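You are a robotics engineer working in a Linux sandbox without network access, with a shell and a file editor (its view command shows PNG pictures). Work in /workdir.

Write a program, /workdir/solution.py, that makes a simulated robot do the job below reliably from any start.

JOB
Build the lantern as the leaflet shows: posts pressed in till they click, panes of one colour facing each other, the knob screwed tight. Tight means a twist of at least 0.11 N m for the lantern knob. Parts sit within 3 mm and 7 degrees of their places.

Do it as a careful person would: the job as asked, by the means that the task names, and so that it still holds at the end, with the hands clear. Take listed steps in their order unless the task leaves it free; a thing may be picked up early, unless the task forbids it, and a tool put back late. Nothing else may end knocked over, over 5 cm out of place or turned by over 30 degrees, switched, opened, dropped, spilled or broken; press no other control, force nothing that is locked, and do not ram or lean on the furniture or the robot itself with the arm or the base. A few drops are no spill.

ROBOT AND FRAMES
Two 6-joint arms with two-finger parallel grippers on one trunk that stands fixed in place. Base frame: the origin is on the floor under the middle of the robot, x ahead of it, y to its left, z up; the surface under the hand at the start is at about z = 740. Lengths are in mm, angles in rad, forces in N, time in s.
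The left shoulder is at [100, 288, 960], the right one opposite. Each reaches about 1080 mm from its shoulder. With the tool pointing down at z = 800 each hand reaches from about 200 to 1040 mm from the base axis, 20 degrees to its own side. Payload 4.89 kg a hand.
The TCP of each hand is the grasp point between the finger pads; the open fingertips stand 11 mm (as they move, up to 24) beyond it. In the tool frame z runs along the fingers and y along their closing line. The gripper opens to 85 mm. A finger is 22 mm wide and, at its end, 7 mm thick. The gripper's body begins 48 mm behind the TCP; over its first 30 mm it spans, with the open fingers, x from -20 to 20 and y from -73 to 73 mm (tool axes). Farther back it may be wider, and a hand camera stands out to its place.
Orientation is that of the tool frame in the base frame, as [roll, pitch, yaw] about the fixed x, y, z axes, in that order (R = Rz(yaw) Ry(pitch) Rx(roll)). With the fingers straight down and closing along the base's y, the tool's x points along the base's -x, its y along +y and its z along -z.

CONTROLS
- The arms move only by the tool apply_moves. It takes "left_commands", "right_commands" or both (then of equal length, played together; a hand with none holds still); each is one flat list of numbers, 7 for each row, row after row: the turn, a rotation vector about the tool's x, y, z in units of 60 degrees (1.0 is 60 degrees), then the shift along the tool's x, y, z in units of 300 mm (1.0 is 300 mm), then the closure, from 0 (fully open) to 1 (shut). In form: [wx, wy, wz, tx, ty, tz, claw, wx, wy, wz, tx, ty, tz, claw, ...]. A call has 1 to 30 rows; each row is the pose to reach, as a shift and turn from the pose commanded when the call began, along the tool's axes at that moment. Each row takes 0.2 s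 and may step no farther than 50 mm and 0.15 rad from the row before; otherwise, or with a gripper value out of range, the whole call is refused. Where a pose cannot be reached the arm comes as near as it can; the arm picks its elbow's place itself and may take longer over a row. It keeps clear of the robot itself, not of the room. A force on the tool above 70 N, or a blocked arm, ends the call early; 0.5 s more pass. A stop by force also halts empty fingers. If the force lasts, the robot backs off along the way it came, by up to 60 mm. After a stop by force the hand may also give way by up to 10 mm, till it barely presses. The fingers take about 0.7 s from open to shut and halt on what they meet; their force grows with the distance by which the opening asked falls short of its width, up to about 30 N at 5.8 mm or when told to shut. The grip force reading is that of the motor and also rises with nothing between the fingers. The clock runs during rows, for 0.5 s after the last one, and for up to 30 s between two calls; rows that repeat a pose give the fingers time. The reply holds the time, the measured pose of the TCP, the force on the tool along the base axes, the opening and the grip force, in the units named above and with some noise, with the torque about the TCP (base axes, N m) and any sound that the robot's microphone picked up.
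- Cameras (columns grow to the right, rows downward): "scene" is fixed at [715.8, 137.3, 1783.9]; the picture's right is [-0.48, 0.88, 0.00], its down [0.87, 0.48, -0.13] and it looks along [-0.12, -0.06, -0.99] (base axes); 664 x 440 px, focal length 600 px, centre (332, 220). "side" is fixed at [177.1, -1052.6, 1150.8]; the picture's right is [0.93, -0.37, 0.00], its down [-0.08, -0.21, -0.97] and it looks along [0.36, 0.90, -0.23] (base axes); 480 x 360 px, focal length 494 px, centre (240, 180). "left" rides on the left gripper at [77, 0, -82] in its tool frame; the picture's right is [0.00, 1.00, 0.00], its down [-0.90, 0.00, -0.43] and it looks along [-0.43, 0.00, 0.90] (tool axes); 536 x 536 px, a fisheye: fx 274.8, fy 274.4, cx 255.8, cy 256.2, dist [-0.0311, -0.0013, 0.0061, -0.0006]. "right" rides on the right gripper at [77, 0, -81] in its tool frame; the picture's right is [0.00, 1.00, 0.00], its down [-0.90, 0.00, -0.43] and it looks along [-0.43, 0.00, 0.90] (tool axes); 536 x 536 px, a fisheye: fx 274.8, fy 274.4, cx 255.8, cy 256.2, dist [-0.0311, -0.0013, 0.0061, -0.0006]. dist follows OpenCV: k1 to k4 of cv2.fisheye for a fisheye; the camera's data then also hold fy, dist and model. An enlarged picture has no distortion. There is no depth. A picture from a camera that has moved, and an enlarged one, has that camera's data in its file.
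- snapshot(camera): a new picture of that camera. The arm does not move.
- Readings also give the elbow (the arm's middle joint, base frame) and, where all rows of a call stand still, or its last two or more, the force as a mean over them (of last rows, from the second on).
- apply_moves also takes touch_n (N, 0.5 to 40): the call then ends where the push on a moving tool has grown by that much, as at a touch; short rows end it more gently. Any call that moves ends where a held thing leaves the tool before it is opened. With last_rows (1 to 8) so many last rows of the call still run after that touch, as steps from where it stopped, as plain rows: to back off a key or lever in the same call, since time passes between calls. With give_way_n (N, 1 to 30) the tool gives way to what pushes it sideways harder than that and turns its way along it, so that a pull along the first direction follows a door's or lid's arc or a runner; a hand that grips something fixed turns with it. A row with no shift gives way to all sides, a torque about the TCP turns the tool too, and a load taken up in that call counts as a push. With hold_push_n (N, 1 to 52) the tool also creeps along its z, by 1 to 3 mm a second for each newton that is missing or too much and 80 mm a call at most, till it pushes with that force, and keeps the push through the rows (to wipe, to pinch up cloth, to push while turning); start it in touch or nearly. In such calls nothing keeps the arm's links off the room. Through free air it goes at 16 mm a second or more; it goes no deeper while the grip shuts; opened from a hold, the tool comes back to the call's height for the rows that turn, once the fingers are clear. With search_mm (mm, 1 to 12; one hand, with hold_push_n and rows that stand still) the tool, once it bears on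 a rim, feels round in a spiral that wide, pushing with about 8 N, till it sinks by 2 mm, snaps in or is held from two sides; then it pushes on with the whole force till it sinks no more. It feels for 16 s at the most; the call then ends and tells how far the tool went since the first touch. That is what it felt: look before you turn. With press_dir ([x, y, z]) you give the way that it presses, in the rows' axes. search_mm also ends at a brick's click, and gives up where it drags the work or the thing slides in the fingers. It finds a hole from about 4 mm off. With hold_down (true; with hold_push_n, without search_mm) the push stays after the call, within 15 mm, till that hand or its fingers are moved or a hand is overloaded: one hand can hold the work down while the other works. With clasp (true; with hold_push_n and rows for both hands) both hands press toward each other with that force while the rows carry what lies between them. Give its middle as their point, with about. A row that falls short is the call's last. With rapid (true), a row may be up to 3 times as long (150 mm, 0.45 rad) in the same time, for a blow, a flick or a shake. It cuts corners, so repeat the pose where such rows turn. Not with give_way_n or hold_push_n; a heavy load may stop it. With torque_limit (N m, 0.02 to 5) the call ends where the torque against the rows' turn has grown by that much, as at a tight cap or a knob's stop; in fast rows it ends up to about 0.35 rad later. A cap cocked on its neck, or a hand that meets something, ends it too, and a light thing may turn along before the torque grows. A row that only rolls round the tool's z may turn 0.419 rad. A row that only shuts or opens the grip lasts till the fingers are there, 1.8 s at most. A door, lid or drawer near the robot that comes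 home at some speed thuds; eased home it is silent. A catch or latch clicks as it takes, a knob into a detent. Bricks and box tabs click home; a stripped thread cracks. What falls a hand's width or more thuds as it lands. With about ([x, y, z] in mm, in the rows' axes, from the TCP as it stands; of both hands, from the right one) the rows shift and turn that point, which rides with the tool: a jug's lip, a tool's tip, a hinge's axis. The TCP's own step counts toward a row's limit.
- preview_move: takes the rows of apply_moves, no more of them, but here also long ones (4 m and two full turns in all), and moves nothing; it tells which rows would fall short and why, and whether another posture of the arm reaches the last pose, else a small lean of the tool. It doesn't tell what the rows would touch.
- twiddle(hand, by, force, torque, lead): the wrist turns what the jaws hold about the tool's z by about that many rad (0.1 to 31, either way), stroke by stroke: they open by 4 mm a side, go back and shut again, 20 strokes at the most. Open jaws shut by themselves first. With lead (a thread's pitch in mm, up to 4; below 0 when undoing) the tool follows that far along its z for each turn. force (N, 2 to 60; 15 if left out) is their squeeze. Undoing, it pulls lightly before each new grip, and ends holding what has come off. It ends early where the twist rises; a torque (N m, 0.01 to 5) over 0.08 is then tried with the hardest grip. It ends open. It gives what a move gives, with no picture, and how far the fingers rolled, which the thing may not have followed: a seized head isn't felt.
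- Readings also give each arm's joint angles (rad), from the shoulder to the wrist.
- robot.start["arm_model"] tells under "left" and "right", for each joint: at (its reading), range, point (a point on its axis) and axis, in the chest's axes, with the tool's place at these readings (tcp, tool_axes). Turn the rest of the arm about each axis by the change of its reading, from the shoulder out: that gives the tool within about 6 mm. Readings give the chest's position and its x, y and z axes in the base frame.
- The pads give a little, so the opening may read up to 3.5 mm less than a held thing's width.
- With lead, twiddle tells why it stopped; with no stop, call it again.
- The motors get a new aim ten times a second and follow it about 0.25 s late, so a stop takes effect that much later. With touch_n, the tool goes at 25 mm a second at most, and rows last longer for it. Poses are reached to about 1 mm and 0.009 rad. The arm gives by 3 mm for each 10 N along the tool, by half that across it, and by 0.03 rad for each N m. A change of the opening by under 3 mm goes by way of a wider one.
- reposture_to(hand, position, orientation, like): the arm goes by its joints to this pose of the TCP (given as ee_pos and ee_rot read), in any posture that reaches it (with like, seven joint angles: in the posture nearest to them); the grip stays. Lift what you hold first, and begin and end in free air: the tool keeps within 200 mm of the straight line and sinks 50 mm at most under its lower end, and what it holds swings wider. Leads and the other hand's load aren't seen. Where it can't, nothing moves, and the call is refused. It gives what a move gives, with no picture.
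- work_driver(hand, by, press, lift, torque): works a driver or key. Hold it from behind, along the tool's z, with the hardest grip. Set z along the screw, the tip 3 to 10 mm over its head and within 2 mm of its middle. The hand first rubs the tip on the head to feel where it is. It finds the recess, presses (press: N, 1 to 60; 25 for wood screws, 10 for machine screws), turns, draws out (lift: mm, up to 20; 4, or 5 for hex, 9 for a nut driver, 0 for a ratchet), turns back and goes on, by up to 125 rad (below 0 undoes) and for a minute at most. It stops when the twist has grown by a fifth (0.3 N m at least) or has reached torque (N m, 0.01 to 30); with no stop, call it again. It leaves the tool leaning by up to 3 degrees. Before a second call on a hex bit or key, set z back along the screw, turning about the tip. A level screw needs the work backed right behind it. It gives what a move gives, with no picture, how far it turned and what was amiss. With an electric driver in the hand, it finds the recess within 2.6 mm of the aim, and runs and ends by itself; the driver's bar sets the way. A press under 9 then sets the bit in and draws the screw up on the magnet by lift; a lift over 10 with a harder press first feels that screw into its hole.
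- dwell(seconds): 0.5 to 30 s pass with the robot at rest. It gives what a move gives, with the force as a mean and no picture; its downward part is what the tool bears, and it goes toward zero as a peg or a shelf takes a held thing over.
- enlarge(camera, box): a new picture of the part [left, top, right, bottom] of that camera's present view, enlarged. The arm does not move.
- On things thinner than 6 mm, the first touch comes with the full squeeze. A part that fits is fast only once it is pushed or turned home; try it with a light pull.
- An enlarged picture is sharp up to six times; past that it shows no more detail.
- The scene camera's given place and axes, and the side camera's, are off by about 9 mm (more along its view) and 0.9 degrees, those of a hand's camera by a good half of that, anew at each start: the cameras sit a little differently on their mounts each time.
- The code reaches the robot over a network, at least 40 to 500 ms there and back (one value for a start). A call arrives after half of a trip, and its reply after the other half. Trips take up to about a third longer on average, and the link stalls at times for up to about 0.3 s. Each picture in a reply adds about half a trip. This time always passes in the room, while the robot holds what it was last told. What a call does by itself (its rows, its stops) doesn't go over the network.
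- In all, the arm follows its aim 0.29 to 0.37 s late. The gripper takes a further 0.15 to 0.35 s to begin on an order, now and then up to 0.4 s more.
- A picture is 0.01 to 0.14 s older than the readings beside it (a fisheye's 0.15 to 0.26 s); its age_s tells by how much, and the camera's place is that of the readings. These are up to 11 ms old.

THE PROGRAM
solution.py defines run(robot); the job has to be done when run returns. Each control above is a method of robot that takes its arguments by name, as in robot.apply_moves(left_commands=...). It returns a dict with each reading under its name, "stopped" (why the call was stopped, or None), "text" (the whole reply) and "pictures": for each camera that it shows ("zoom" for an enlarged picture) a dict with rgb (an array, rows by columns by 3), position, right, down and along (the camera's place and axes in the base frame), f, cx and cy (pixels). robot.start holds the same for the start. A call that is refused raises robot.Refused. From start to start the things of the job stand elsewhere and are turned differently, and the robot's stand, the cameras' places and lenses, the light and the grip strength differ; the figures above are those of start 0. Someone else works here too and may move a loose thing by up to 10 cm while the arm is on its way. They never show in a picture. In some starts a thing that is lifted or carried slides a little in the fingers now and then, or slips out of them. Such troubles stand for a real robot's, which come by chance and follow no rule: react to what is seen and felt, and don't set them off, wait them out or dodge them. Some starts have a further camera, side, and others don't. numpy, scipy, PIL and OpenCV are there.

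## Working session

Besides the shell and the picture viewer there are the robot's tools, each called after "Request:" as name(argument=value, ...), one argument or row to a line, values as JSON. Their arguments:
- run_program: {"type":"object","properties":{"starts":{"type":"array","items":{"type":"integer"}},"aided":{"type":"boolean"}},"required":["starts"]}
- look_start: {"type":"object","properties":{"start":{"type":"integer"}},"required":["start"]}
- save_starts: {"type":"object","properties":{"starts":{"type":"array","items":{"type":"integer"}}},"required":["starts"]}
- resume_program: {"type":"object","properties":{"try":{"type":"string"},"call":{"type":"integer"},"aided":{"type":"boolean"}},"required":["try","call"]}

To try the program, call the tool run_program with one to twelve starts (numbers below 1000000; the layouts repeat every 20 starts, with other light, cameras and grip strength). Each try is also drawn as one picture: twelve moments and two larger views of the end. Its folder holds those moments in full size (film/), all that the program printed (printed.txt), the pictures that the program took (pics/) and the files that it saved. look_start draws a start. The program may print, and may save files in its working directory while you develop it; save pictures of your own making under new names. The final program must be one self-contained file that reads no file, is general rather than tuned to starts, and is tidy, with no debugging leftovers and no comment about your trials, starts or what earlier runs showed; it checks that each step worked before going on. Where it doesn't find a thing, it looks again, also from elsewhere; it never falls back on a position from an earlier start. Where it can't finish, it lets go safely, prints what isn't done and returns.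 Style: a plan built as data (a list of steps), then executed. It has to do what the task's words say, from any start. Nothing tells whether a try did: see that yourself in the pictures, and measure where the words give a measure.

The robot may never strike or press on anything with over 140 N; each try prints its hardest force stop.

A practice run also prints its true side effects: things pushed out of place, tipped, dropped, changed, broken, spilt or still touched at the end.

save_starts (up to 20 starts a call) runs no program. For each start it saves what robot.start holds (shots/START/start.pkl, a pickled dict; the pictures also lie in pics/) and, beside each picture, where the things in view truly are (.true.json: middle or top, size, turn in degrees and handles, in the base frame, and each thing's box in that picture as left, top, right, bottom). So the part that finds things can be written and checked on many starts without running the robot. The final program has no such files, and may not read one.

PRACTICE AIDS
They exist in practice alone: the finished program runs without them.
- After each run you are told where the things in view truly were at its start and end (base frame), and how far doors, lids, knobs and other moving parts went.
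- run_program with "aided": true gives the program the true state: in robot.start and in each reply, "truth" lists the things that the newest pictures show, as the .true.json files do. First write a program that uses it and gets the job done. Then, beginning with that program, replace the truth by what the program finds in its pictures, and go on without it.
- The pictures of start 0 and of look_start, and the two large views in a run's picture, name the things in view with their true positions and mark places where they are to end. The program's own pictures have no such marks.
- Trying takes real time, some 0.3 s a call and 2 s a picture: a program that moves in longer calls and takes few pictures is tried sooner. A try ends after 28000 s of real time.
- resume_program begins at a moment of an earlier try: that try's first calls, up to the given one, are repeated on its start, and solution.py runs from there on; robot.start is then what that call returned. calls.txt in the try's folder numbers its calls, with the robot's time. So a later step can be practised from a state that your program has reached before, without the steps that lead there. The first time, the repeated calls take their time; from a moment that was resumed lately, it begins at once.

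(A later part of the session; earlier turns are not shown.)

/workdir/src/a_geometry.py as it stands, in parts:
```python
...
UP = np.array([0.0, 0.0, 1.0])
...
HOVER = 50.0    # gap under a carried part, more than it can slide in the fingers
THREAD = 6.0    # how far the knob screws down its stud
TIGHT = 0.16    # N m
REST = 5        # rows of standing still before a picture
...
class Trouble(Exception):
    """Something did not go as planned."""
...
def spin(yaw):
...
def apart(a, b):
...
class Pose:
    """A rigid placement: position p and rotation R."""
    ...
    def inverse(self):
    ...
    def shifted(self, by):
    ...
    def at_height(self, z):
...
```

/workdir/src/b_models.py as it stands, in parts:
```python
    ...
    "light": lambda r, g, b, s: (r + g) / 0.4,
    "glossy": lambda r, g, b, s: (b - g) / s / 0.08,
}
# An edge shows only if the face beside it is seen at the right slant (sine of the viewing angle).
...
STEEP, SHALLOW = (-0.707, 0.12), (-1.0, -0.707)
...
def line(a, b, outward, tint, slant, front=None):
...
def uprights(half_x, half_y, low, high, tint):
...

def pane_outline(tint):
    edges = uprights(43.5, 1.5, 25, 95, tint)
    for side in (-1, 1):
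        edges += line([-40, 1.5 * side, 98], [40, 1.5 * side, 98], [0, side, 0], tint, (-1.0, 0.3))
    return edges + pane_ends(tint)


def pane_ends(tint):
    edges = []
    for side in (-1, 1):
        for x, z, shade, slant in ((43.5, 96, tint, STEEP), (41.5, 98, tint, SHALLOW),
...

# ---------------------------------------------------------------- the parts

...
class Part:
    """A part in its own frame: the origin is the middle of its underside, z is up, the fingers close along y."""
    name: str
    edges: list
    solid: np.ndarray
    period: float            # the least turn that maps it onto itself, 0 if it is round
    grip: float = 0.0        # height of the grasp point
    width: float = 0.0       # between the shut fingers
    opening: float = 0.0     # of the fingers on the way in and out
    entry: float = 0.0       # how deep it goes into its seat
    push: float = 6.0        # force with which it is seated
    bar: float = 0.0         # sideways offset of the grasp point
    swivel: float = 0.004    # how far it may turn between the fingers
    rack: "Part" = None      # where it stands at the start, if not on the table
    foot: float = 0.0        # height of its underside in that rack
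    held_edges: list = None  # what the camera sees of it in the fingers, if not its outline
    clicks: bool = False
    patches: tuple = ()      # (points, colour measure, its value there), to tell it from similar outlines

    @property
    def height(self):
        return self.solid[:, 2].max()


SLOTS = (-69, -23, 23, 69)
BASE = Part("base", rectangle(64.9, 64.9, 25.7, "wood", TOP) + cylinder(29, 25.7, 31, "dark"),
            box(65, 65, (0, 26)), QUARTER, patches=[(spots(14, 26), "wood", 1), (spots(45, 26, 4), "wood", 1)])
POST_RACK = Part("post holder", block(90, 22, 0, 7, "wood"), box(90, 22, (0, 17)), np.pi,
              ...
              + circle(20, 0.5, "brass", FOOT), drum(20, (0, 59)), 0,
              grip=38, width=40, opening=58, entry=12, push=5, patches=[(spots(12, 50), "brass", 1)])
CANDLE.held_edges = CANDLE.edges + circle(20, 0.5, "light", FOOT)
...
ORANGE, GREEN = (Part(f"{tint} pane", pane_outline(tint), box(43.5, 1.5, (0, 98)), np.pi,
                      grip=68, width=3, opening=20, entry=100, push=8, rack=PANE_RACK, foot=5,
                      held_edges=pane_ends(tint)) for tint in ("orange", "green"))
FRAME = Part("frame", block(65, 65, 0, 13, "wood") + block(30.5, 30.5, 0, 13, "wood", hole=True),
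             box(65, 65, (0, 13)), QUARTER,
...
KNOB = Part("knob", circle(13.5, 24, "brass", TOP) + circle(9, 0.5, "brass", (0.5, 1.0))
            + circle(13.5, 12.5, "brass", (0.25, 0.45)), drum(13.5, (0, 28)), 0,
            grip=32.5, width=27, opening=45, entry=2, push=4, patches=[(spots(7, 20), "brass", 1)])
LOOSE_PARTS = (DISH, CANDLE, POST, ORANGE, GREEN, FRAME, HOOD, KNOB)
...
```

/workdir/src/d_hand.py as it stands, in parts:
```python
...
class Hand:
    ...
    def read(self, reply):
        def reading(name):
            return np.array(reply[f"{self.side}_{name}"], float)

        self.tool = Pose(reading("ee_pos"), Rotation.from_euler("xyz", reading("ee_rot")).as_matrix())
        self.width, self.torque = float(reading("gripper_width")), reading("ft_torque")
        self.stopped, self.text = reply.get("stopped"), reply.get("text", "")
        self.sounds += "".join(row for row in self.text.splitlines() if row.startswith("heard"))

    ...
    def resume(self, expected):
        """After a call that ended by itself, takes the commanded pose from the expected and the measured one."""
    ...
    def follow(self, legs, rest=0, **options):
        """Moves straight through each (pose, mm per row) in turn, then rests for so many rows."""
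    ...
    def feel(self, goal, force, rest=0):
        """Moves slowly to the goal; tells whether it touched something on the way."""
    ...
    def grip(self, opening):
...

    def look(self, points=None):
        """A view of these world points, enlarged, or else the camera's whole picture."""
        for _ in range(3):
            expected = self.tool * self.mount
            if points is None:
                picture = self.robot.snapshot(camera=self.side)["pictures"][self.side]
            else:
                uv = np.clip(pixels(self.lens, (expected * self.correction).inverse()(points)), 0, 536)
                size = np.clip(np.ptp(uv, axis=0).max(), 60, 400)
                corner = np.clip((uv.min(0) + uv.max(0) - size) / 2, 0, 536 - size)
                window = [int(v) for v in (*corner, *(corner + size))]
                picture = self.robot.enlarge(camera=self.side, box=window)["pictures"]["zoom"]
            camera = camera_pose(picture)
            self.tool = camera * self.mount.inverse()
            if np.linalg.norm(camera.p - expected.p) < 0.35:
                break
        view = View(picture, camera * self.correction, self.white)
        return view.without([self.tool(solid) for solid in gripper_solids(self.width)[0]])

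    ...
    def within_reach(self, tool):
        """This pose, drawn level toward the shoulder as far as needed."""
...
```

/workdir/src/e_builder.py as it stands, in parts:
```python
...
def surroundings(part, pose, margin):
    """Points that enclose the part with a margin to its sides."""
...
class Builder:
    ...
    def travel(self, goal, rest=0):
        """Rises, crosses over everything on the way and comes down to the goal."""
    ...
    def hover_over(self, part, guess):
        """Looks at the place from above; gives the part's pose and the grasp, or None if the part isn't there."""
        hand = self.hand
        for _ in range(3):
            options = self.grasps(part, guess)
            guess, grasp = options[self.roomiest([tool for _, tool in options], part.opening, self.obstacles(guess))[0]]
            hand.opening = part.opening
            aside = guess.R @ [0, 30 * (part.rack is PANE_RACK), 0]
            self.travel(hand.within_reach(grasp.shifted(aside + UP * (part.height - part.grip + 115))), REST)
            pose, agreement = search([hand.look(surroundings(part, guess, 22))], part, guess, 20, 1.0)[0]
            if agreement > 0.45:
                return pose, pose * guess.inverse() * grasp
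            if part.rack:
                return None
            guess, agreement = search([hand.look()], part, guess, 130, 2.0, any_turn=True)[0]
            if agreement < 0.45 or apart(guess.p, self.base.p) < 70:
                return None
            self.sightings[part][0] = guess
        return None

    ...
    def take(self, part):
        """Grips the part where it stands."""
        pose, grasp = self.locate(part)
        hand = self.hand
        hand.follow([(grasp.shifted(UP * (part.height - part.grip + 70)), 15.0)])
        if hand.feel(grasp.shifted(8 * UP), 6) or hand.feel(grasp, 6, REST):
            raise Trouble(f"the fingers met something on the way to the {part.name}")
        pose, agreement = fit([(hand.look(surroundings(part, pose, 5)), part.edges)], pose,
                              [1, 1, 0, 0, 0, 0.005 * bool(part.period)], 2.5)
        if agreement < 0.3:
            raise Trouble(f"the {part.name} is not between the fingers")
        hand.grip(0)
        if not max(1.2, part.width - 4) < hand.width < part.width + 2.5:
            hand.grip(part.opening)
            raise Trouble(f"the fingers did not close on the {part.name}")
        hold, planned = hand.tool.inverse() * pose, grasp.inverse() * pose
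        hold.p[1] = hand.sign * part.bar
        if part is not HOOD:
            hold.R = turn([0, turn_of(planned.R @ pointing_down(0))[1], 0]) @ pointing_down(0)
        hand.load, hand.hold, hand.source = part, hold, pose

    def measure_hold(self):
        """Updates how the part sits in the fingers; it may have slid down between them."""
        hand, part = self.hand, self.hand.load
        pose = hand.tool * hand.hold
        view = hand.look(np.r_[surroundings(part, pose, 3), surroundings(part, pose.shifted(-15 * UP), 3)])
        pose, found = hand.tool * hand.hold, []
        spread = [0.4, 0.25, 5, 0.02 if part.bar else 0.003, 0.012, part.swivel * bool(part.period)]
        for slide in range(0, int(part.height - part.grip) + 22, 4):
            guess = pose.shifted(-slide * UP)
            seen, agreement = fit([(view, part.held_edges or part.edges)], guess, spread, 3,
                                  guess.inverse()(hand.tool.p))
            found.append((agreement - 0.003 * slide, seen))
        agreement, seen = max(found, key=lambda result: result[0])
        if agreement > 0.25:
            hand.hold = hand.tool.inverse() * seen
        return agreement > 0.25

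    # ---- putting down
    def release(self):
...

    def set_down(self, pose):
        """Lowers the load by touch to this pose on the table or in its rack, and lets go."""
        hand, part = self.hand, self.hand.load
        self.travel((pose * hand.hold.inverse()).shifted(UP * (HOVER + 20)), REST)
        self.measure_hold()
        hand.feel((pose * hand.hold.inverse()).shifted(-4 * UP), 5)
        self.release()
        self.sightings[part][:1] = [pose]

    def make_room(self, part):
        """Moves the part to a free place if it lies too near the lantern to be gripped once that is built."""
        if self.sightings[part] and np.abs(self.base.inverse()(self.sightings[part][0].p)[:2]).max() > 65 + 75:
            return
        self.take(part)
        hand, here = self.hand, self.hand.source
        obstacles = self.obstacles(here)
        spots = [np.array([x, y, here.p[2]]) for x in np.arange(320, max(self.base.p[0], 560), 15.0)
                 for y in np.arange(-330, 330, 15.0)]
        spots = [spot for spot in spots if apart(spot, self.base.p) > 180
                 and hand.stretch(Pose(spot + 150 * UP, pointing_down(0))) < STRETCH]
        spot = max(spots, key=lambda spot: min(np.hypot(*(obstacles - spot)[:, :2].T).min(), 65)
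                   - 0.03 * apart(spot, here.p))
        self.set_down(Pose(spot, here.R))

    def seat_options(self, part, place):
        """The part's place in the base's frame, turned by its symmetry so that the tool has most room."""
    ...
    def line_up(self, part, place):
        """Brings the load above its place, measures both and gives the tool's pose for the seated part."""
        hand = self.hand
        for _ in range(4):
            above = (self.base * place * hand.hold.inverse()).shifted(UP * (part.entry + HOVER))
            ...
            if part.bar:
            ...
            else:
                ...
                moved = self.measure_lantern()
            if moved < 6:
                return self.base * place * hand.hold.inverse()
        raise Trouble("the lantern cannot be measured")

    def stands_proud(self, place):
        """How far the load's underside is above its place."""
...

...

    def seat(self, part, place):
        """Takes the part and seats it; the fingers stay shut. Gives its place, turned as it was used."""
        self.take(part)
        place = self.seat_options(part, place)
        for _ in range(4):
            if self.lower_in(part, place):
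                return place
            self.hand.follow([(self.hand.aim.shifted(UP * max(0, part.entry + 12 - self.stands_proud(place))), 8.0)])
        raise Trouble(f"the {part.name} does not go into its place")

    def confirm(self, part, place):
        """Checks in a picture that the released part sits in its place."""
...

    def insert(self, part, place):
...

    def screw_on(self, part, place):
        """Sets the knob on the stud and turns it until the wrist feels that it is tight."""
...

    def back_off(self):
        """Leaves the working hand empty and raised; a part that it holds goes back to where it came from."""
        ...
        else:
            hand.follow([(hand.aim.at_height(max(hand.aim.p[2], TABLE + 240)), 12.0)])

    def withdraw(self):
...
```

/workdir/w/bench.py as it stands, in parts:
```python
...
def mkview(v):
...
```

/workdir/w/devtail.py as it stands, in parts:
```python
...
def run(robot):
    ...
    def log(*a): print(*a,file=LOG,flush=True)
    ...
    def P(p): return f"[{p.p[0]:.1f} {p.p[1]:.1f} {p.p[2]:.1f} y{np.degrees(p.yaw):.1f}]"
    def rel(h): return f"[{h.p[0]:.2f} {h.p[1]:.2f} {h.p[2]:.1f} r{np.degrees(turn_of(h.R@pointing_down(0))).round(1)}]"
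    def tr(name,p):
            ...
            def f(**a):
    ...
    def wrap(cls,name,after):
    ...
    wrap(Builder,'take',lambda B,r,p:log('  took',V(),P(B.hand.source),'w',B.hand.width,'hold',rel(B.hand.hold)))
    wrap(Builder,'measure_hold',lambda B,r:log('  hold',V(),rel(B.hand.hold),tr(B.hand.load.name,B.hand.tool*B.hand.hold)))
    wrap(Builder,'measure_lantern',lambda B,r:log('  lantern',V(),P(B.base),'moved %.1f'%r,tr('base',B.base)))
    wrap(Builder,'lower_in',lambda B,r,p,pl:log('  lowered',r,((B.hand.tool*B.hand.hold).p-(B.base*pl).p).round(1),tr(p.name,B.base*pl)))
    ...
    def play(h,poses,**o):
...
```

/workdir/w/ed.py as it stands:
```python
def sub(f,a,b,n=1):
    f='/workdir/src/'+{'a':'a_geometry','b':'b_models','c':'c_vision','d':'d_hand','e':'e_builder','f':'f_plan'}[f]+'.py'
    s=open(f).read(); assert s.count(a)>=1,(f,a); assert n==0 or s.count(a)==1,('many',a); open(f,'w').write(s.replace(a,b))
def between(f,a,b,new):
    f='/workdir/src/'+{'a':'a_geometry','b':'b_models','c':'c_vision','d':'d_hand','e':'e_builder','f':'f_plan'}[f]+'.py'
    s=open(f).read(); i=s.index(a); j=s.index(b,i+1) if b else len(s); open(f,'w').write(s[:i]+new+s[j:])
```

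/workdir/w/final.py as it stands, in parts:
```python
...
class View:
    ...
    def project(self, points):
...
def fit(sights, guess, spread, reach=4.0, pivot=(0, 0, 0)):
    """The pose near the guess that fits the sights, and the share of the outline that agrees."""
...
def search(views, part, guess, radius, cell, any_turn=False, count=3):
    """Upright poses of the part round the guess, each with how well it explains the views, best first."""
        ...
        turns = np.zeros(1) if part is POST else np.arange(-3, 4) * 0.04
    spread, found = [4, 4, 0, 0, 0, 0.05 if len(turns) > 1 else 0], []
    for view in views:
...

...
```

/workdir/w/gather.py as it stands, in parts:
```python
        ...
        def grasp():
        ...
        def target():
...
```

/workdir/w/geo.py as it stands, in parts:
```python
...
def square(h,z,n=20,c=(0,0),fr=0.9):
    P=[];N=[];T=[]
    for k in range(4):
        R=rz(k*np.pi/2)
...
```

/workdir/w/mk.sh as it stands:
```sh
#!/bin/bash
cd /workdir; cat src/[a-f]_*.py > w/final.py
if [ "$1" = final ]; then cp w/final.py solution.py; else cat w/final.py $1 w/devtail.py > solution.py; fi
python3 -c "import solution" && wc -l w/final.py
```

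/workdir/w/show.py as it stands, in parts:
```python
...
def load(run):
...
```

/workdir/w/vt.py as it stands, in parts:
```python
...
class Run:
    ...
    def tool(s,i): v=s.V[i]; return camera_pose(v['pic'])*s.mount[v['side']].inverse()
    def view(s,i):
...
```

View /workdir/w/a.png

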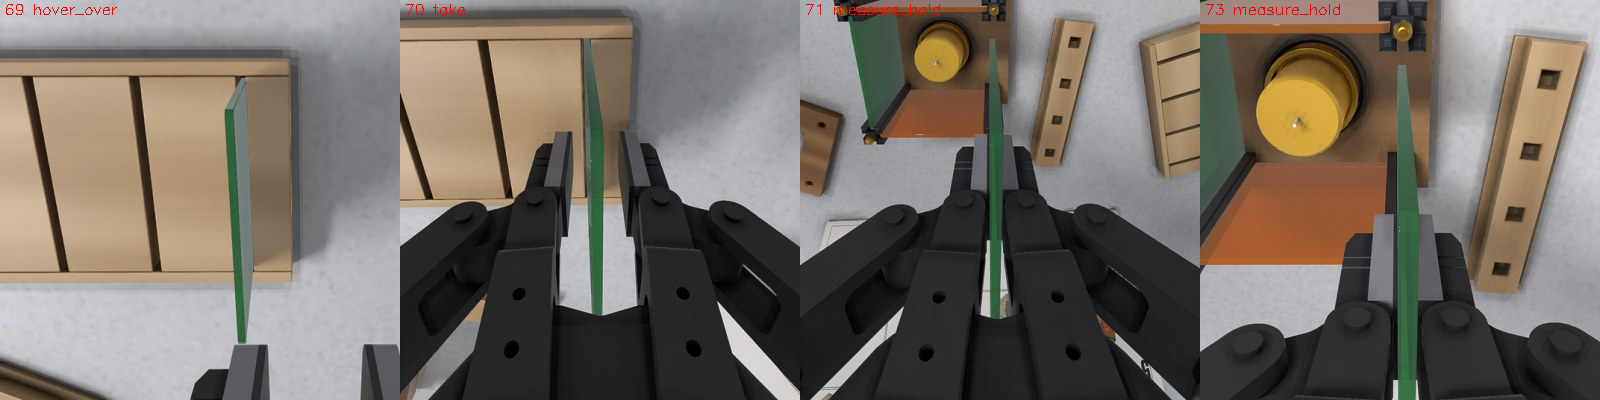

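```bash
cd /workdir; cat > w/t7.py <<'E'
exec(open('w/bench.py').read())
ims=[]
for run in sorted(glob.glob('runs/016*')):
    V=load(run[5:])['views']; seen=set()
    for i,v in enumerate(V):
        if v['tag']=='measure_hold' and v['load'].endswith('pane') and V[i-1]['tag']=='take' and v['load'] not in seen:
            seen.add(v['load']); view=mkview(v); tool=Pose(*v['tool']); p=tool*Pose(*v['hold'])
            t=min([t for t in v['truth'] if t['name']==v['load']],key=lambda t:apart(t['centre'],p.p)); p=p.at_height(t['foot_top_z'][0])
            sx=np.sign((p.inverse()(view.camera.p))[0])
            a,b=view.project(p([[43.5*sx,0,98],[43.5*sx,0,0]])); x0=int(a[0])-45
            im=np.ascontiguousarray(cv2.warpAffine(view.lens['rgb'],np.float32([[1,0,-x0],[0,1,0]]),(90,536)))
            for q in (a,b): cv2.line(im,(0,int(q[1])),(12,int(q[1])),(255,0,255),1)
            ims.append(im)
cv2.imwrite('w/a.png',np.hstack(ims)[...,::-1]); print(view.lens['f'])
E
python3 w/t7.py
```

```text
414.5
```

View /workdir/w/a.png

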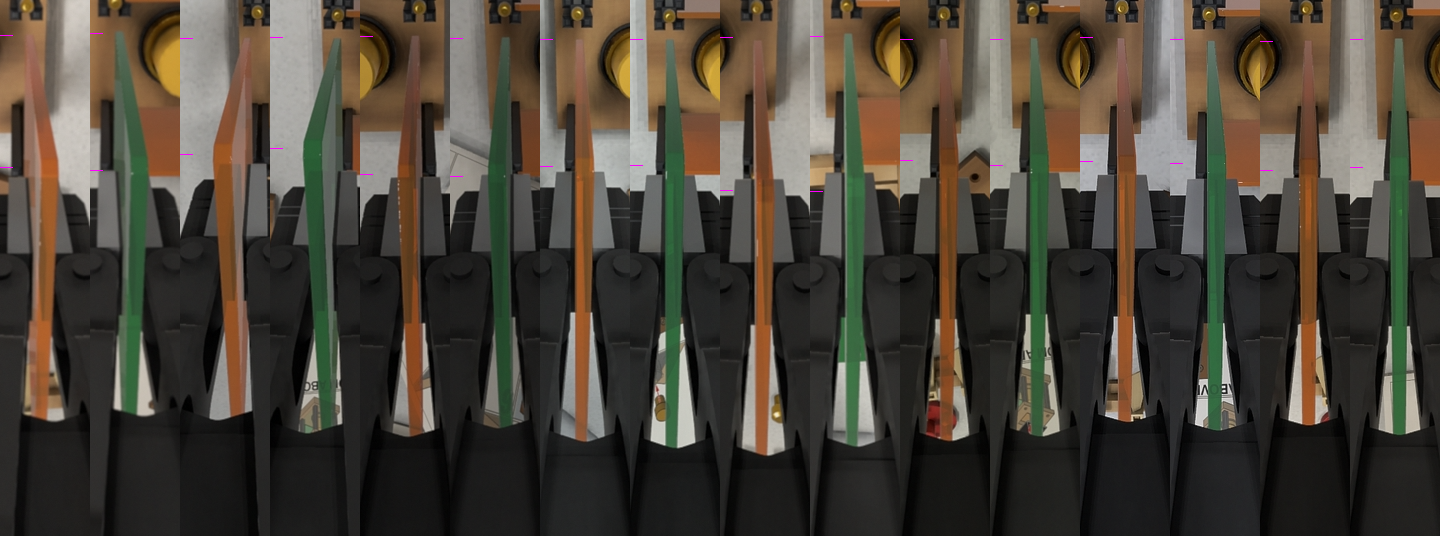

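```bash
cd /workdir; sed -n '290,296p' runs/016_start41/calls.txt; cat > solution.py <<'E'
import numpy as np
def run(robot):
    H='left' if robot.start['left_ee_pos'][2]<1000 else 'right'
    L=open('log.txt','w')
    def mv(angles,claw=1,**o):
        rows=[]
        for a in angles: rows+=[0,0,a/(np.pi/3),0,0,0,claw]
        return robot.apply_moves(**{H+'_commands':rows},**o)
    def show(tag,r,snap=False):
        T=[robot.dwell(seconds=0.5)[H+'_ft_torque'][2] for _ in range(4)]
        x=''
        if snap:
            t=robot.snapshot(camera=H)['truth']; x=[(u['name'][8:],u['yaw']) for u in t if u['name'] in('lantern base','lantern knob','lantern hood','lantern frame')]
        print(tag,'yaw',r[H+'_ee_rot'][2],'Tz',r[H+'_ft_torque'][2],T,'Fz',r[H+'_wrist_force'][2],'w',r[H+'_gripper_width'],str(r['stopped'])[:30],[l for l in r['text'].split('\n') if 'heard' in l],x,file=L,flush=True)
    show('shut',mv([0]),True)
    for k in range(5):
        r=mv(np.arange(1,26)*0.04,torque_limit=0.07); show('run',r,True)
        if r['stopped']: break
    for k in range(10): show('step',mv([.01,.02,.03,.03,.03]),k%3==2)
    show('push',mv([0]*5,hold_push_n=15))
    for k in range(6):
        r=mv([.01,.02,.02,.02],hold_push_n=15); show('pstep',r,k%3==2)
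        if abs(r[H+'_ft_torque'][2])>0.3: break
    for k in range(8): show('back',mv([-.01,-.02,-.02,-.02],hold_push_n=15),k%4==3)
E
```

```text
290 553.6 s apply_moves
291 555.2 s apply_moves
292 623.8 s twiddle
293 688.7 s twiddle
294 724.5 s twiddle
295 725.9 s apply_moves
296 729.4 s apply_moves
```

Request:
resume_program(
  try="016_start41",
  call=293,
  aided=true,
)

```text
start 41: the program ran to its end; ended at 890 s after 168 calls; force stops 0; side effects: lantern knob is still touched; picture: runs/017_start41/film.png
truly, at the start (base frame, mm): lantern base middle [598.0, 111.0, 755.0], turned 77.0 degrees; candle dish middle [741.0, 114.0, 748.0], turned 38.0 degrees; beeswax candle middle [466.0, 155.0, 769.0], turned -125.0 degrees; orange pane middle [545.0, 396.0, 794.0], turned -104.0 degrees; orange pane middle [634.0, 374.0, 794.0], turned -104.0 degrees; green pane middle [589.0, 385.0, 794.0], turned -104.0 degrees; green pane middle [679.0, 363.0, 794.0], turned -104.0 degrees; lantern frame middle [751.0, -125.0, 746.0], turned 69.0 degrees; lantern hood middle [496.0, -81.0, 769.0], turned -120.0 degrees; lantern post middle [508.0, 257.0, 806.0], turned -99.0 degrees; lantern post middle [554.0, 250.0, 806.0], turned -99.0 degrees; lantern post middle [599.0, 242.0, 806.0], turned -99.0 degrees; lantern post middle [645.0, 235.0, 806.0], turned -99.0 degrees; lantern knob middle [486.0, -216.0, 754.0], turned -50.0 degrees; pane holder middle [612.0, 380.0, 752.0], turned -14.0 degrees; post holder middle [577.0, 246.0, 748.0], turned -9.0 degrees
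truly, at the end (base frame, mm): lantern base middle [592.0, 90.0, 762.0], turned 70.0 degrees; candle dish middle [591.0, 88.0, 780.0], turned 18.0 degrees; beeswax candle middle [589.0, 85.0, 805.0], turned -124.0 degrees; orange pane middle [545.0, 100.0, 821.0], turned -110.0 degrees; orange pane middle [634.0, 67.0, 821.0], turned -110.0 degrees; green pane middle [572.0, 39.0, 816.0], turned 160.0 degrees; green pane middle [606.0, 128.0, 826.0], turned 160.0 degrees; lantern frame middle [586.0, 77.0, 878.0], turned 70.0 degrees; lantern hood middle [584.0, 74.0, 905.0], turned -110.0 degrees; lantern post middle [618.0, 22.0, 816.0], turned -110.0 degrees; lantern post middle [651.0, 112.0, 827.0], turned -110.0 degrees; lantern post middle [528.0, 55.0, 816.0], turned -110.0 degrees; lantern post middle [561.0, 145.0, 827.0], turned -110.0 degrees; lantern knob middle [583.0, 70.0, 939.0], turned 139.0 degrees; post holder middle [577.0, 245.0, 748.0], turned -9.0 degrees; carousel vane middle [538.0, -323.0, 763.0], turned 90.0 degrees
```

```bash
cd /workdir; cat $(ls -d runs/017*)/log.txt | cut -c1-190
```

```text
shut yaw 0.131 Tz 0.0 [0.01, 0.0, 0.01, 0.03] Fz -0.2 w 26.8 None [] [('base', 77.0), ('frame', 76.0), ('hood', -104.0), ('knob', 160.0)]
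run yaw -0.223 Tz 0.0 [0.02, 0.04, 0.01, 0.04] Fz 0.6 w 26.8 None [] [('base', 77.0), ('frame', 76.0), ('hood', -105.0), ('knob', 139.0)]
run yaw -0.231 Tz 0.03 [0.04, 0.03, 0.02, 0.07] Fz 2.9 w 26.8 None [] [('base', 77.0), ('frame', 76.0), ('hood', -104.0), ('knob', 139.0)]
run yaw -0.239 Tz 0.02 [0.04, 0.05, 0.0, 0.01] Fz 3.6 w 26.8 None [] [('base', 77.0), ('frame', 77.0), ('hood', -103.0), ('knob', 138.0)]
run yaw -0.237 Tz 0.02 [0.02, 0.03, 0.04, 0.04] Fz 4.2 w 26.8 None [] [('base', 77.0), ('frame', 77.0), ('hood', -103.0), ('knob', 138.0)]
run yaw -0.246 Tz 0.04 [0.0, 0.0, 0.03, 0.02] Fz 3.2 w 26.8 None [] [('base', 77.0), ('frame', 77.0), ('hood', -103.0), ('knob', 138.0)]
step yaw -0.253 Tz 0.02 [0.02, 0.04, 0.05, 0.04] Fz 4.2 w 26.8 None [] 
step yaw -0.26 Tz 0.0 [0.0, 0.0, 0.06, 0.03] Fz 5.0 w 26.8 None [] 
step yaw -0.267 Tz 0.05 [0.02, 0.01, 0.02, 0.01] Fz 6.0 w 26.8 None [] [('base', 76.0), ('frame', 76.0), ('hood', -104.0), ('knob', 137.0)]
step yaw -0.274 Tz 0.0 [-0.02, -0.02, -0.06, -0.01] Fz 5.8 w 26.8 None [] 
step yaw -0.28 Tz -0.02 [0.01, -0.06, -0.03, -0.01] Fz 8.3 w 26.8 None [] 
step yaw -0.287 Tz 0.0 [0.01, 0.0, -0.02, -0.03] Fz 8.7 w 26.8 None [] [('base', 76.0), ('frame', 76.0), ('hood', -104.0), ('knob', 135.0)]
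step yaw -0.295 Tz 0.01 [0.02, 0.0, 0.0, 0.0] Fz 9.4 w 26.8 None [] 
step yaw -0.302 Tz 0.04 [0.04, 0.03, -0.01, 0.0] Fz 10.8 w 26.8 None [] 
step yaw -0.312 Tz 0.0 [-0.03, -0.04, -0.02, -0.06] Fz 10.3 w 26.8 None [] [('base', 72.0), ('frame', 72.0), ('hood', -108.0), ('knob', 134.0)]
step yaw -0.323 Tz -0.05 [-0.02, -0.03, -0.04, -0.04] Fz 9.8 w 26.8 None [] 
push yaw -0.321 Tz -0.04 [-0.05, -0.03, -0.03, -0.04] Fz 14.9 w 26.8 None [] 
pstep yaw -0.321 Tz -0.07 [-0.03, -0.02, -0.04, 0.02] Fz 16.8 w 26.8 None [] 
pstep yaw -0.321 Tz 0.01 [-0.01, 0.02, 0.02, 0.03] Fz 15.3 w 26.8 None [] 
pstep yaw -0.328 Tz 0.02 [-0.01, 0.0, -0.04, 0.01] Fz 14.6 w 26.8 None [] [('base', 70.0), ('frame', 70.0), ('hood', -110.0), ('knob', 132.0)]
pstep yaw -0.328 Tz 0.01 [0.03, -0.02, 0.01, 0.0] Fz 16.4 w 26.8 None [] 
pstep yaw -0.328 Tz 0.05 [0.01, 0.05, 0.02, 0.01] Fz 15.3 w 26.8 None [] 
pstep yaw -0.335 Tz 0.01 [0.01, -0.01, 0.03, 0.01] Fz 16.6 w 26.8 None [] [('base', 69.0), ('frame', 69.0), ('hood', -111.0), ('knob', 131.0)]
back yaw -0.328 Tz -0.04 [-0.05, -0.01, -0.04, -0.03] Fz 16.0 w 26.8 None [] 
back yaw -0.307 Tz -0.02 [0.01, 0.01, 0.0, -0.03] Fz 14.2 w 26.8 None [] 
back yaw -0.29 Tz -0.01 [-0.01, 0.0, 0.02, 0.0] Fz 15.7 w 26.8 None [] 
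back yaw -0.271 Tz -0.01 [-0.01, 0.03, 0.01, -0.04] Fz 16.3 w 26.8 None [] [('base', 70.0), ('frame', 70.0), ('hood', -110.0), ('knob', 135.0)]
back yaw -0.251 Tz 0.02 [-0.01, 0.0, 0.01, -0.06] Fz 16.3 w 26.8 None [] 
back yaw -0.232 Tz 0.01 [-0.02, -0.04, 0.02, -0.02] Fz 14.5 w 26.8 None [] 
back yaw -0.209 Tz -0.05 [-0.02, -0.02, -0.01, -0.02] Fz 16.9 w 26.5 None [] 
back yaw -0.19 Tz 0.01 [0.01, -0.01, 0.02, -0.03] Fz 14.0 w 26.5 None [] [('base', 70.0), ('frame', 70.0), ('hood', -110.0), ('knob', 139.0)]
```

```bash
cd /workdir; python3 - <<'E'
s=open('solution.py').read()
s=s.replace("    show('shut',mv([0]),True)","    print(robot.start[H+'_joint angles'],file=L)\n    mv(np.arange(1,11)*-0.3,claw=0.5)\n    show('shut',mv([0]),True)")
s=s.replace("'Tz',r[H+'_ft_torque'][2],T,","'j7',r[H+'_joint angles'][6],'Tz',r[H+'_ft_torque'][2],'%.3f'%np.mean(T),r[H+'_ee_pos'],")
s=s.replace("for k in range(5):","for k in range(4):")
open('solution.py','w').write(s)
E
```

```text
(no output)
```

Request:
resume_program(
  try="016_start41",
  call=293,
  aided=true,
)

```text
start 41: the program ran to its end; ended at 899 s after 163 calls; force stops 0; side effects: lantern knob is still touched; picture: runs/018_start41/film.png
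truly, at the start (base frame, mm): lantern base middle [598.0, 111.0, 755.0], turned 77.0 degrees; candle dish middle [741.0, 114.0, 748.0], turned 38.0 degrees; beeswax candle middle [466.0, 155.0, 769.0], turned -125.0 degrees; orange pane middle [545.0, 396.0, 794.0], turned -104.0 degrees; orange pane middle [634.0, 374.0, 794.0], turned -104.0 degrees; green pane middle [589.0, 385.0, 794.0], turned -104.0 degrees; green pane middle [679.0, 363.0, 794.0], turned -104.0 degrees; lantern frame middle [751.0, -125.0, 746.0], turned 69.0 degrees; lantern hood middle [496.0, -81.0, 769.0], turned -120.0 degrees; lantern post middle [508.0, 257.0, 806.0], turned -99.0 degrees; lantern post middle [554.0, 250.0, 806.0], turned -99.0 degrees; lantern post middle [599.0, 242.0, 806.0], turned -99.0 degrees; lantern post middle [645.0, 235.0, 806.0], turned -99.0 degrees; lantern knob middle [486.0, -216.0, 754.0], turned -50.0 degrees; pane holder middle [612.0, 380.0, 752.0], turned -14.0 degrees; post holder middle [577.0, 246.0, 748.0], turned -9.0 degrees
truly, at the end (base frame, mm): lantern base middle [594.0, 100.0, 758.0], turned 75.0 degrees; orange pane middle [547.0, 109.0, 818.0], turned -105.0 degrees; green pane middle [580.0, 51.0, 815.0], turned 165.0 degrees; lantern frame middle [592.0, 95.0, 875.0], turned 75.0 degrees; lantern hood middle [591.0, 93.0, 903.0], turned -105.0 degrees; lantern post middle [627.0, 39.0, 816.0], turned -105.0 degrees; lantern post middle [652.0, 132.0, 820.0], turned -105.0 degrees; lantern post middle [534.0, 64.0, 816.0], turned -105.0 degrees; lantern post middle [559.0, 156.0, 820.0], turned -105.0 degrees; lantern knob middle [590.0, 91.0, 936.0], turned -24.0 degrees; post holder middle [577.0, 245.0, 748.0], turned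 -9.0 degrees; carousel vane middle [538.0, -323.0, 763.0], turned 90.0 degrees; carousel vane middle [586.0, -323.0, 763.0], turned 90.0 degrees; vane hub middle [563.0, -455.0, 753.0], turned -90.0 degrees; carousel vane middle [634.0, -323.0, 763.0], turned 90.0 degrees; pane holder middle [612.0, 380.0, 752.0], turned -14.0 degrees
```

```bash
cd /workdir; cat $(ls -d runs/018*)/log.txt | tr -d "'()," | cut -c1-170
```

```text
[0.3 0.354 0.0 1.639 1.99 1.56 -2.712]
shut yaw 3.13 j7 0.288 Tz 0.0 0.000 [596.6 111.9 955.1] Fz 0.6 w 26.8 None [] [base 77.0 frame 77.0 hood -104.0 knob 160.0]
run yaw 2.129 j7 -0.712 Tz -0.06 -0.010 [596.9 112.4 955.1] Fz -0.3 w 26.8 None [] [base 77.0 frame 76.0 hood -104.0 knob 103.0]
run yaw 1.133 j7 -1.705 Tz 0.05 0.003 [597.4 111.4 955.1] Fz -0.1 w 26.8 None [] [base 77.0 frame 76.0 hood -104.0 knob 46.0]
run yaw 0.129 j7 -2.712 Tz 0.0 0.005 [597.7 111.6 955.7] Fz -0.3 w 26.8 None [] [base 77.0 frame 77.0 hood -104.0 knob -11.0]
run yaw -0.084 j7 -2.922 Tz -0.04 0.005 [597.1 110.7 955.4] Fz -0.3 w 26.8 stopped in row 7 left hand:  [] [base 77.0 frame 77.0 hood -104.0 knob -23.0]
step yaw -0.112 j7 -2.95 Tz 0.07 0.053 [597.2 110.5 955.3] Fz 0.2 w 26.8 None [] 
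step yaw -0.141 j7 -2.981 Tz 0.12 0.067 [597.6 111.0 955.3] Fz 0.9 w 26.8 None [] 
step yaw -0.168 j7 -3.005 Tz 0.1 0.087 [597.4 110.7 955.6] Fz 1.0 w 26.8 None [] [base 77.0 frame 76.0 hood -105.0 knob -28.0]
step yaw -0.197 j7 -3.035 Tz 0.09 0.100 [597.6 110.8 955.4] Fz -0.1 w 26.8 None [] 
step yaw -0.22 j7 -3.054 Tz 0.1 0.110 [597.4 110.3 955.4] Fz 0.0 w 26.8 None [] 
step yaw -0.225 j7 -3.056 Tz 0.08 0.125 [596.7 108.5 955.7] Fz 1.3 w 26.8 None [] [base 76.0 frame 75.0 hood -105.0 knob -31.0]
step yaw -0.232 j7 -3.058 Tz 0.05 0.092 [596.4 107.2 956.2] Fz 0.0 w 26.8 None [] 
step yaw -0.243 j7 -3.058 Tz 0.05 0.057 [595.4 103.5 957.0] Fz 1.9 w 26.8 None [] 
step yaw -0.253 j7 -3.061 Tz -0.02 -0.040 [594.6 99.8 957.4] Fz 4.3 w 26.8 None [] [base 74.0 frame 74.0 hood -106.0 knob -33.0]
step yaw -0.255 j7 -3.058 Tz -0.05 -0.015 [594.0 98.6 957.5] Fz 4.4 w 26.8 None [] 
push yaw -0.255 j7 -3.06 Tz -0.03 -0.007 [595.2 98.7 956.1] Fz 13.4 w 26.8 None [] 
pstep yaw -0.258 j7 -3.058 Tz 0.09 0.075 [594.4 97.4 956.2] Fz 14.0 w 26.8 None [] 
pstep yaw -0.26 j7 -3.056 Tz 0.11 0.065 [594.0 96.2 956.3] Fz 16.4 w 26.8 None [] 
pstep yaw -0.263 j7 -3.058 Tz 0.12 0.095 [593.6 95.1 956.4] Fz 16.6 w 26.8 None [] [base 74.0 frame 74.0 hood -106.0 knob -32.0]
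pstep yaw -0.265 j7 -3.056 Tz 0.05 0.062 [593.1 93.6 956.6] Fz 16.3 w 26.8 None [] 
pstep yaw -0.267 j7 -3.054 Tz 0.06 0.045 [592.4 92.2 956.8] Fz 16.6 w 26.8 None [] 
pstep yaw -0.272 j7 -3.056 Tz 0.1 0.068 [592.1 90.7 957.0] Fz 16.6 w 26.8 None [] [base 74.0 frame 74.0 hood -106.0 knob -32.0]
back yaw -0.269 j7 -3.054 Tz -0.11 -0.100 [591.9 90.3 957.0] Fz 15.4 w 26.8 None [] 
back yaw -0.251 j7 -3.037 Tz -0.13 -0.068 [591.6 90.4 956.9] Fz 14.0 w 26.8 None [] 
back yaw -0.23 j7 -3.019 Tz -0.12 -0.078 [591.4 90.8 956.6] Fz 14.4 w 26.8 None [] 
back yaw -0.211 j7 -2.998 Tz -0.11 -0.083 [591.2 90.6 956.5] Fz 13.8 w 26.8 None [] [base 75.0 frame 75.0 hood -105.0 knob -29.0]
back yaw -0.189 j7 -2.976 Tz -0.15 -0.080 [591.1 90.4 956.4] Fz 14.0 w 26.8 None [] 
back yaw -0.169 j7 -2.955 Tz -0.16 -0.085 [590.9 90.4 956.3] Fz 17.5 w 26.8 None [] 
back yaw -0.148 j7 -2.936 Tz -0.1 -0.083 [590.9 90.7 955.9] Fz 13.9 w 26.8 None [] 
back yaw -0.126 j7 -2.913 Tz -0.07 -0.090 [590.8 90.5 955.8] Fz 14.2 w 26.8 None [] [base 75.0 frame 75.0 hood -105.0 knob -24.0]
```

```bash
cd /workdir; python3 - <<'E'
import sys,re; sys.path.insert(0,'w')
from ed import *
sub('a','TIGHT = 0.16    # N m','TIGHT = 0.18    # twist given to the knob, N m')
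between('b','def pane_outline(','# ---------------------------------------------------------------- the parts','''def pane_outline(tint):
    edges = uprights(43.5, 1.5, 25, 95, tint)
    for side in (-1, 1):
        edges += line([-40, 1.5 * side, 98], [40, 1.5 * side, 98], [0, side, 0], tint, (-1.0, 0.3))
        for x, z, slant in ((43.5, 96, STEEP), (41.5, 98, SHALLOW)):
            edges += line([side * x, -0.7, z], [side * x, 0.7, z], [side, 0, 0], tint, slant)
    return edges


''')
sub('b','''    "glossy": lambda r, g, b, s: (b - g) / s / 0.08,\n''','')
sub('b','''    held_edges: list = None  # what the camera sees of it in the fingers, if not its outline
''','''    lean: float = 0.0        # how far it may lean there
    slack: float = 2.0       # how far above its place it may seem to be when it is home
    held_edges: list = None  # what the camera sees of it in the fingers, if not its outline
''')
sub('b','''foot=5,
                      held_edges=pane_ends(tint)) for tint''','''foot=5, lean=0.03,
                      slack=55, held_edges=[]) for tint''')
sub('b','entry=12, push=5,','entry=12, push=5, slack=4,')
sub('b','entry=2, push=4,','entry=2, push=4, slack=1.5,')
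sub('b','''        return self.solid[:, 2].max()
''','''        return self.solid[:, 2].max()

    @property
    def seen_edge_on(self):
        return self.held_edges == []
''')
sub('c','spread, found = [4, 4, 0, 0, 0, 0.05 if len(turns) > 1 else 0], []','spread, found = [4, 4, 0, part.lean, 0, 0.05 if len(turns) > 1 else 0], []')
sub('d','''self.width, self.torque = float(reading("gripper_width")), reading("ft_torque")''','''self.width, self.torque = float(reading("gripper_width")), reading("ft_torque")
        self.wrist = self.sign * reading("joint angles")[-1]''')
sub('d','''    def look(self, points=None):''','''    def roll(self, angle, step, **options):
        """Turns the tool about its own axis, clockwise as seen from behind."""
        count = int(abs(angle) / step) + 1
        self.play([self.aim * Pose(R=spin(angle * k / count)) for k in range(1, count + 1)], **options)

    def twist(self):
        """The torque that the wrist bears about the vertical, as a mean of some readings."""
        torques = []
        for _ in range(5):
            self.read(self.robot.dwell(seconds=0.5))
            torques.append(self.torque[2])
        return float(np.mean(torques))

    def look(self, points=None):''')
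sub('e','''        pose, agreement = fit([(hand.look(surroundings(part, pose, 5)), part.edges)], pose,
                              [1, 1, 0, 0, 0, 0.005 * bool(part.period)], 2.5)
''','''        pose, agreement = fit([(hand.look(surroundings(part, pose, 5)), part.edges)], pose,
                              [not part.seen_edge_on, 1, 0, part.lean / 3, 0, 0.005 * bool(part.period)], 2.5)
''')
sub('e','''        hand, part = self.hand, self.hand.load
        pose = hand.tool * hand.hold
''','''        hand, part = self.hand, self.hand.load
        if part.seen_edge_on:
            return
        pose = hand.tool * hand.hold
''')
sub('e','''            hand.hold = hand.tool.inverse() * seen
        return agreement > 0.25
''','''            hand.hold = hand.tool.inverse() * seen
''')
sub('e','''                return pose, pose * guess.inverse() * grasp
''','''                middle = Pose(pose([0, 0, part.grip]) - part.grip * UP, spin(pose.yaw))
                return pose, middle * guess.inverse() * grasp
''')
between('e','    def set_down(','    def make_room(','''    def work_in(self, target, entry, slack, clicks=False):
        """Lowers the load from above to the target pose, working it in if it catches; tells whether it is home."""
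        hand, part = self.hand, self.hand.load

        def proud():
            return (hand.tool * hand.hold).p[2] - target.p[2]

        def home():
            return "snap" in hand.sounds and proud() < 7 if clicks else proud() < slack

        goal, hand.sounds = target * hand.hold.inverse(), ""
        hand.follow([(goal.at_height(hand.aim.p[2] - 2), 10.0)])
        if not hand.feel(goal.shifted(UP * (entry + 5)), part.push):
            hand.feel(goal.shifted(-8 * UP), part.push)
        for radius in (1.5, 2.5):
            if not home():
                hand.follow([(hand.aim, 1.0)], 2)
                self.measure_hold()
            if part.seen_edge_on and proud() > entry + 3:
                hand.hold = hand.tool.inverse() * (hand.tool * hand.hold).at_height(target.p[2] + entry)
            if home() or proud() > entry + 6:
                break
            middle = hand.aim
            hand.play([middle.shifted(spin(0.52 * k) @ [radius * min(1, k / 5), 0, 0]) for k in range(1, 25)]
                      + [middle] * 2, hold_push_n=0.7 * part.push, press_dir=list(-UP @ middle.R))
            if proud() > 1 or not home():
                hand.feel(hand.aim.shifted(-UP * (proud() + 8)), part.push)
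        if home() or proud() < slack:
            return True
        hand.follow([(hand.aim.shifted(UP * max(5, entry + 12 - proud())), 8.0)])
        return False

    def set_down(self, pose):
        """Lowers the load by touch to this pose on the table or in its rack, and lets go."""
        hand, part = self.hand, self.hand.load
        entry = part.rack.height - part.foot if part.rack else 0
        for _ in range(2):
            self.travel((pose * hand.hold.inverse()).shifted(UP * (entry + HOVER)), REST)
            self.measure_hold()
            if self.work_in(pose, entry, 6):
                break
        self.release()
        self.sightings[part][:1] = [pose]

''')
sub('e','''        """Brings the load above its place, measures both and gives the tool's pose for the seated part."""''','''        """Brings the load above its place and measures both."""''')
sub('e','''            if moved < 6:
                return self.base * place * hand.hold.inverse()
''','''            if moved < 6:
                return
''')
between('e','    def stands_proud(','    def confirm(','''    def seat(self, part, place):
        """Takes the part and seats it; the fingers stay shut. Gives its place, turned as it was used."""
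        self.take(part)
        place = self.seat_options(part, place)
        for aside in (0, 0, 2, -2):
            self.line_up(part, place)
            if self.work_in(self.base * place * Pose([aside, 0, 0]), part.entry, part.slack, part.clicks):
                return place
        raise Trouble(f"the {part.name} does not go into its place")

''')
between('e','    def screw_on(','    def back_off(','''    def run_down(self, angle):
        """Spins the knob until it meets resistance, then brings the open hand's wrist back to mid range."""
        hand = self.hand
        hand.read(self.robot.twiddle(hand=hand.side, by=angle, lead=float(np.sign(angle))))
        stopped = hand.stopped
        hand.resume(hand.tool)
        hand.opening = KNOB.opening if angle > 0 else 0
        hand.roll(hand.wrist - 1.0, 0.35)
        return bool(stopped)

    def tighten(self):
        """Turns the knob while pressing the lantern onto the table; tells whether it is then tight."""
        hand = self.hand
        hand.grip(0)
        hand.play([hand.aim] * 3, hold_push_n=10)
        hand.roll(1.1, 0.04, hold_push_n=10, torque_limit=TIGHT)
        for _ in range(4):
            twist = hand.twist()
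            if not 0.05 < twist < TIGHT - 0.025:
                break
            hand.roll((TIGHT - twist) / 0.6, 0.03, hold_push_n=10)
        print(f"twist on the knob: {twist:.2f} N m")
        return twist >= TIGHT - 0.025

    def screw_on(self, part, place):
        """Sets the knob on the stud and turns it until the wrist feels that it is tight."""
        self.make_room(part)
        self.seat(part, place.shifted(THREAD * UP))
        hand = self.hand
        for _ in range(8):
            if self.run_down(31) and self.tighten():
                self.measure_hold()
                if (hand.tool * hand.hold).p[2] - (self.base * place).p[2] < THREAD / 2:
                    self.release()
                    self.confirm(part, place)
                    return
                break
        for _ in range(3):
            if self.run_down(-31):
                break
        raise Trouble("the knob does not screw down")

''')
sub('e','''        else:
            hand.follow([(hand.aim.at_height(max''','''        else:
            hand.grip(max(hand.opening, hand.width + 12) if hand.width < 70 else 85)
            hand.follow([(hand.aim.at_height(max''')
s=open('w/devtail.py').read()
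s=re.sub(r"    wrap\(Builder,'lower_in'.*\n","""    wrap(Builder,'work_in',lambda B,r,pl,*a:log('  lowered',r,((B.hand.tool*B.hand.hold).p-pl.p).round(1),tr(B.hand.load.name,pl)))\n""",s)
s=s.replace("wrap(Builder,'measure_hold',lambda B,r:log(","wrap(Builder,'measure_hold',lambda B,r:B.hand.load.seen_edge_on or log(")
s=s.replace("wrap(Builder,'measure_lantern',lambda B,r:log('  lantern',V(),P(B.base),'moved %.1f'%r,tr('base',B.base)))","wrap(Builder,'measure_lantern',lambda B,r:log('  lantern',V(),P(B.base),'moved %.1f'%r,tr('base',B.base),'' if not(B.hand.load and B.hand.load.seen_edge_on) else '\\n  hold '+V()+' '+rel(B.hand.hold)+' '+tr(B.hand.load.name,B.hand.tool*B.hand.hold)))")
open('w/devtail.py','w').write(s)
E
w/mk.sh
cat > w/t8.py <<'E'
exec(open('w/bench.py').read())
R=[]
for run in sorted(glob.glob('runs/016*')):
    V=load(run[5:])['views']; o=[]
    for i,v in enumerate(V[:-2]):
        if v['tag']=='hover_over' and V[i+1]['tag']=='take' and (V[i+2]['load'] or '').endswith('pane'):
            part=ORANGE if V[i+2]['load'][0]=='o' else GREEN; g=Pose(*max(v['fits'],key=lambda f:f[2])[1])
            p,q=search([mkview(v)],part,g,20,1.0)[0]
            t=min([t for t in v['truth'] if t['name']==part.name],key=lambda t:apart(t['centre'],p.p))
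            e=p.inverse()(t['centre']); e0=g.inverse()(t['centre']); R.append((e[0],e0[0]))
            o.append(f"q{q:.2f} x{e[0]:+.1f}({e0[0]:+.1f}) y{e[1]:+.1f} l{np.degrees(np.arcsin(p.R[2,1])):+.1f}/{t['tilt']}")
    print(run[-2:],*o,sep=' | ')
print(np.mean(R,0),np.std(R,0))
E
python3 w/t8.py
```

```text
1148 w/final.py
40 | q0.81 x-0.1(+0.1) y+0.3 l-0.2/0 | q0.71 x+0.3(+0.2) y-0.4 l-0.2/0 | q0.76 x-0.2(+0.0) y+0.2 l-0.2/0 | q0.79 x-0.5(-0.4) y+0.1 l-0.1/0
41 | q0.90 x-0.5(-0.1) y+0.5 l-0.6/0 | q0.78 x-2.2(-0.0) y+1.0 l-1.0/0 | q0.91 x-0.2(-0.0) y-0.0 l-0.2/0 | q0.89 x-0.2(+0.0) y+0.0 l-0.3/0
43 | q0.79 x-0.2(+0.0) y+0.0 l-0.2/0 | q0.75 x-3.4(-0.4) y+0.8 l-0.9/0 | q0.83 x-0.2(-0.1) y+0.0 l-0.1/0 | q0.84 x+0.1(+0.1) y-0.3 l-0.0/0
45 | q0.76 x-3.8(-0.5) y+1.0 l-0.8/0 | q0.85 x-0.3(-0.1) y+0.6 l-0.2/0 | q0.87 x-1.2(-1.2) y-0.5 l-0.0/0 | q0.88 x-0.5(-0.5) y+0.2 l-0.1/0
47 | q0.72 x+0.2(+0.1) y-0.2 l-0.1/0 | q0.76 x+0.2(+0.1) y+0.4 l-0.1/0 | q0.79 x-0.6(-0.6) y+0.1 l-0.1/0 | q0.79 x-0.2(-0.2) y+0.6 l-0.1/0
52 | q0.77 x-3.5(-0.5) y+0.2 l-0.9/0 | q0.86 x-1.4(-1.1) y+0.0 l-0.3/0 | q0.92 x-0.6(-0.5) y+0.4 l-0.2/0 | q0.90 x-0.4(-0.2) y+0.1 l-0.2/0
57 | q0.89 x-0.4(-0.2) y+0.1 l-0.2/0 | q0.80 x-3.0(+1.1) y+0.3 l-0.9/0 | q0.92 x-0.0(+0.1) y-0.3 l-0.1/0 | q0.93 x-0.1(+3.4) y-0.6 l-2.1/2
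58 | q0.90 x-0.1(+0.1) y-0.1 l-0.3/0 | q0.78 x-4.4(-0.6) y+0.2 l-0.9/0 | q0.90 x-0.4(-0.1) y-0.2 l-0.1/0 | q0.90 x-0.2(+0.1) y+0.4 l-0.2/0
[-0.88011988 -0.05269701] [1.28028423 0.73804578]
```

```bash
cd /workdir; python3 - <<'E'
import sys,re; sys.path.insert(0,'w')
from ed import *
between('e','            aside = guess.R @ [0, 30','            if agreement > 0.45:\n                middle','''            views = []
            for aside in (30, -30) if part.lean else (0,):
                self.travel(hand.within_reach(grasp.shifted(guess.R @ [0, aside, part.height - part.grip + 115])), REST)
                views.append(hand.look(surroundings(part, guess, 22)))
            pose, agreement = search(views, part, guess, 20, 1.0)[0]
''')
E
w/mk.sh
```

```text
1150 w/final.py
```

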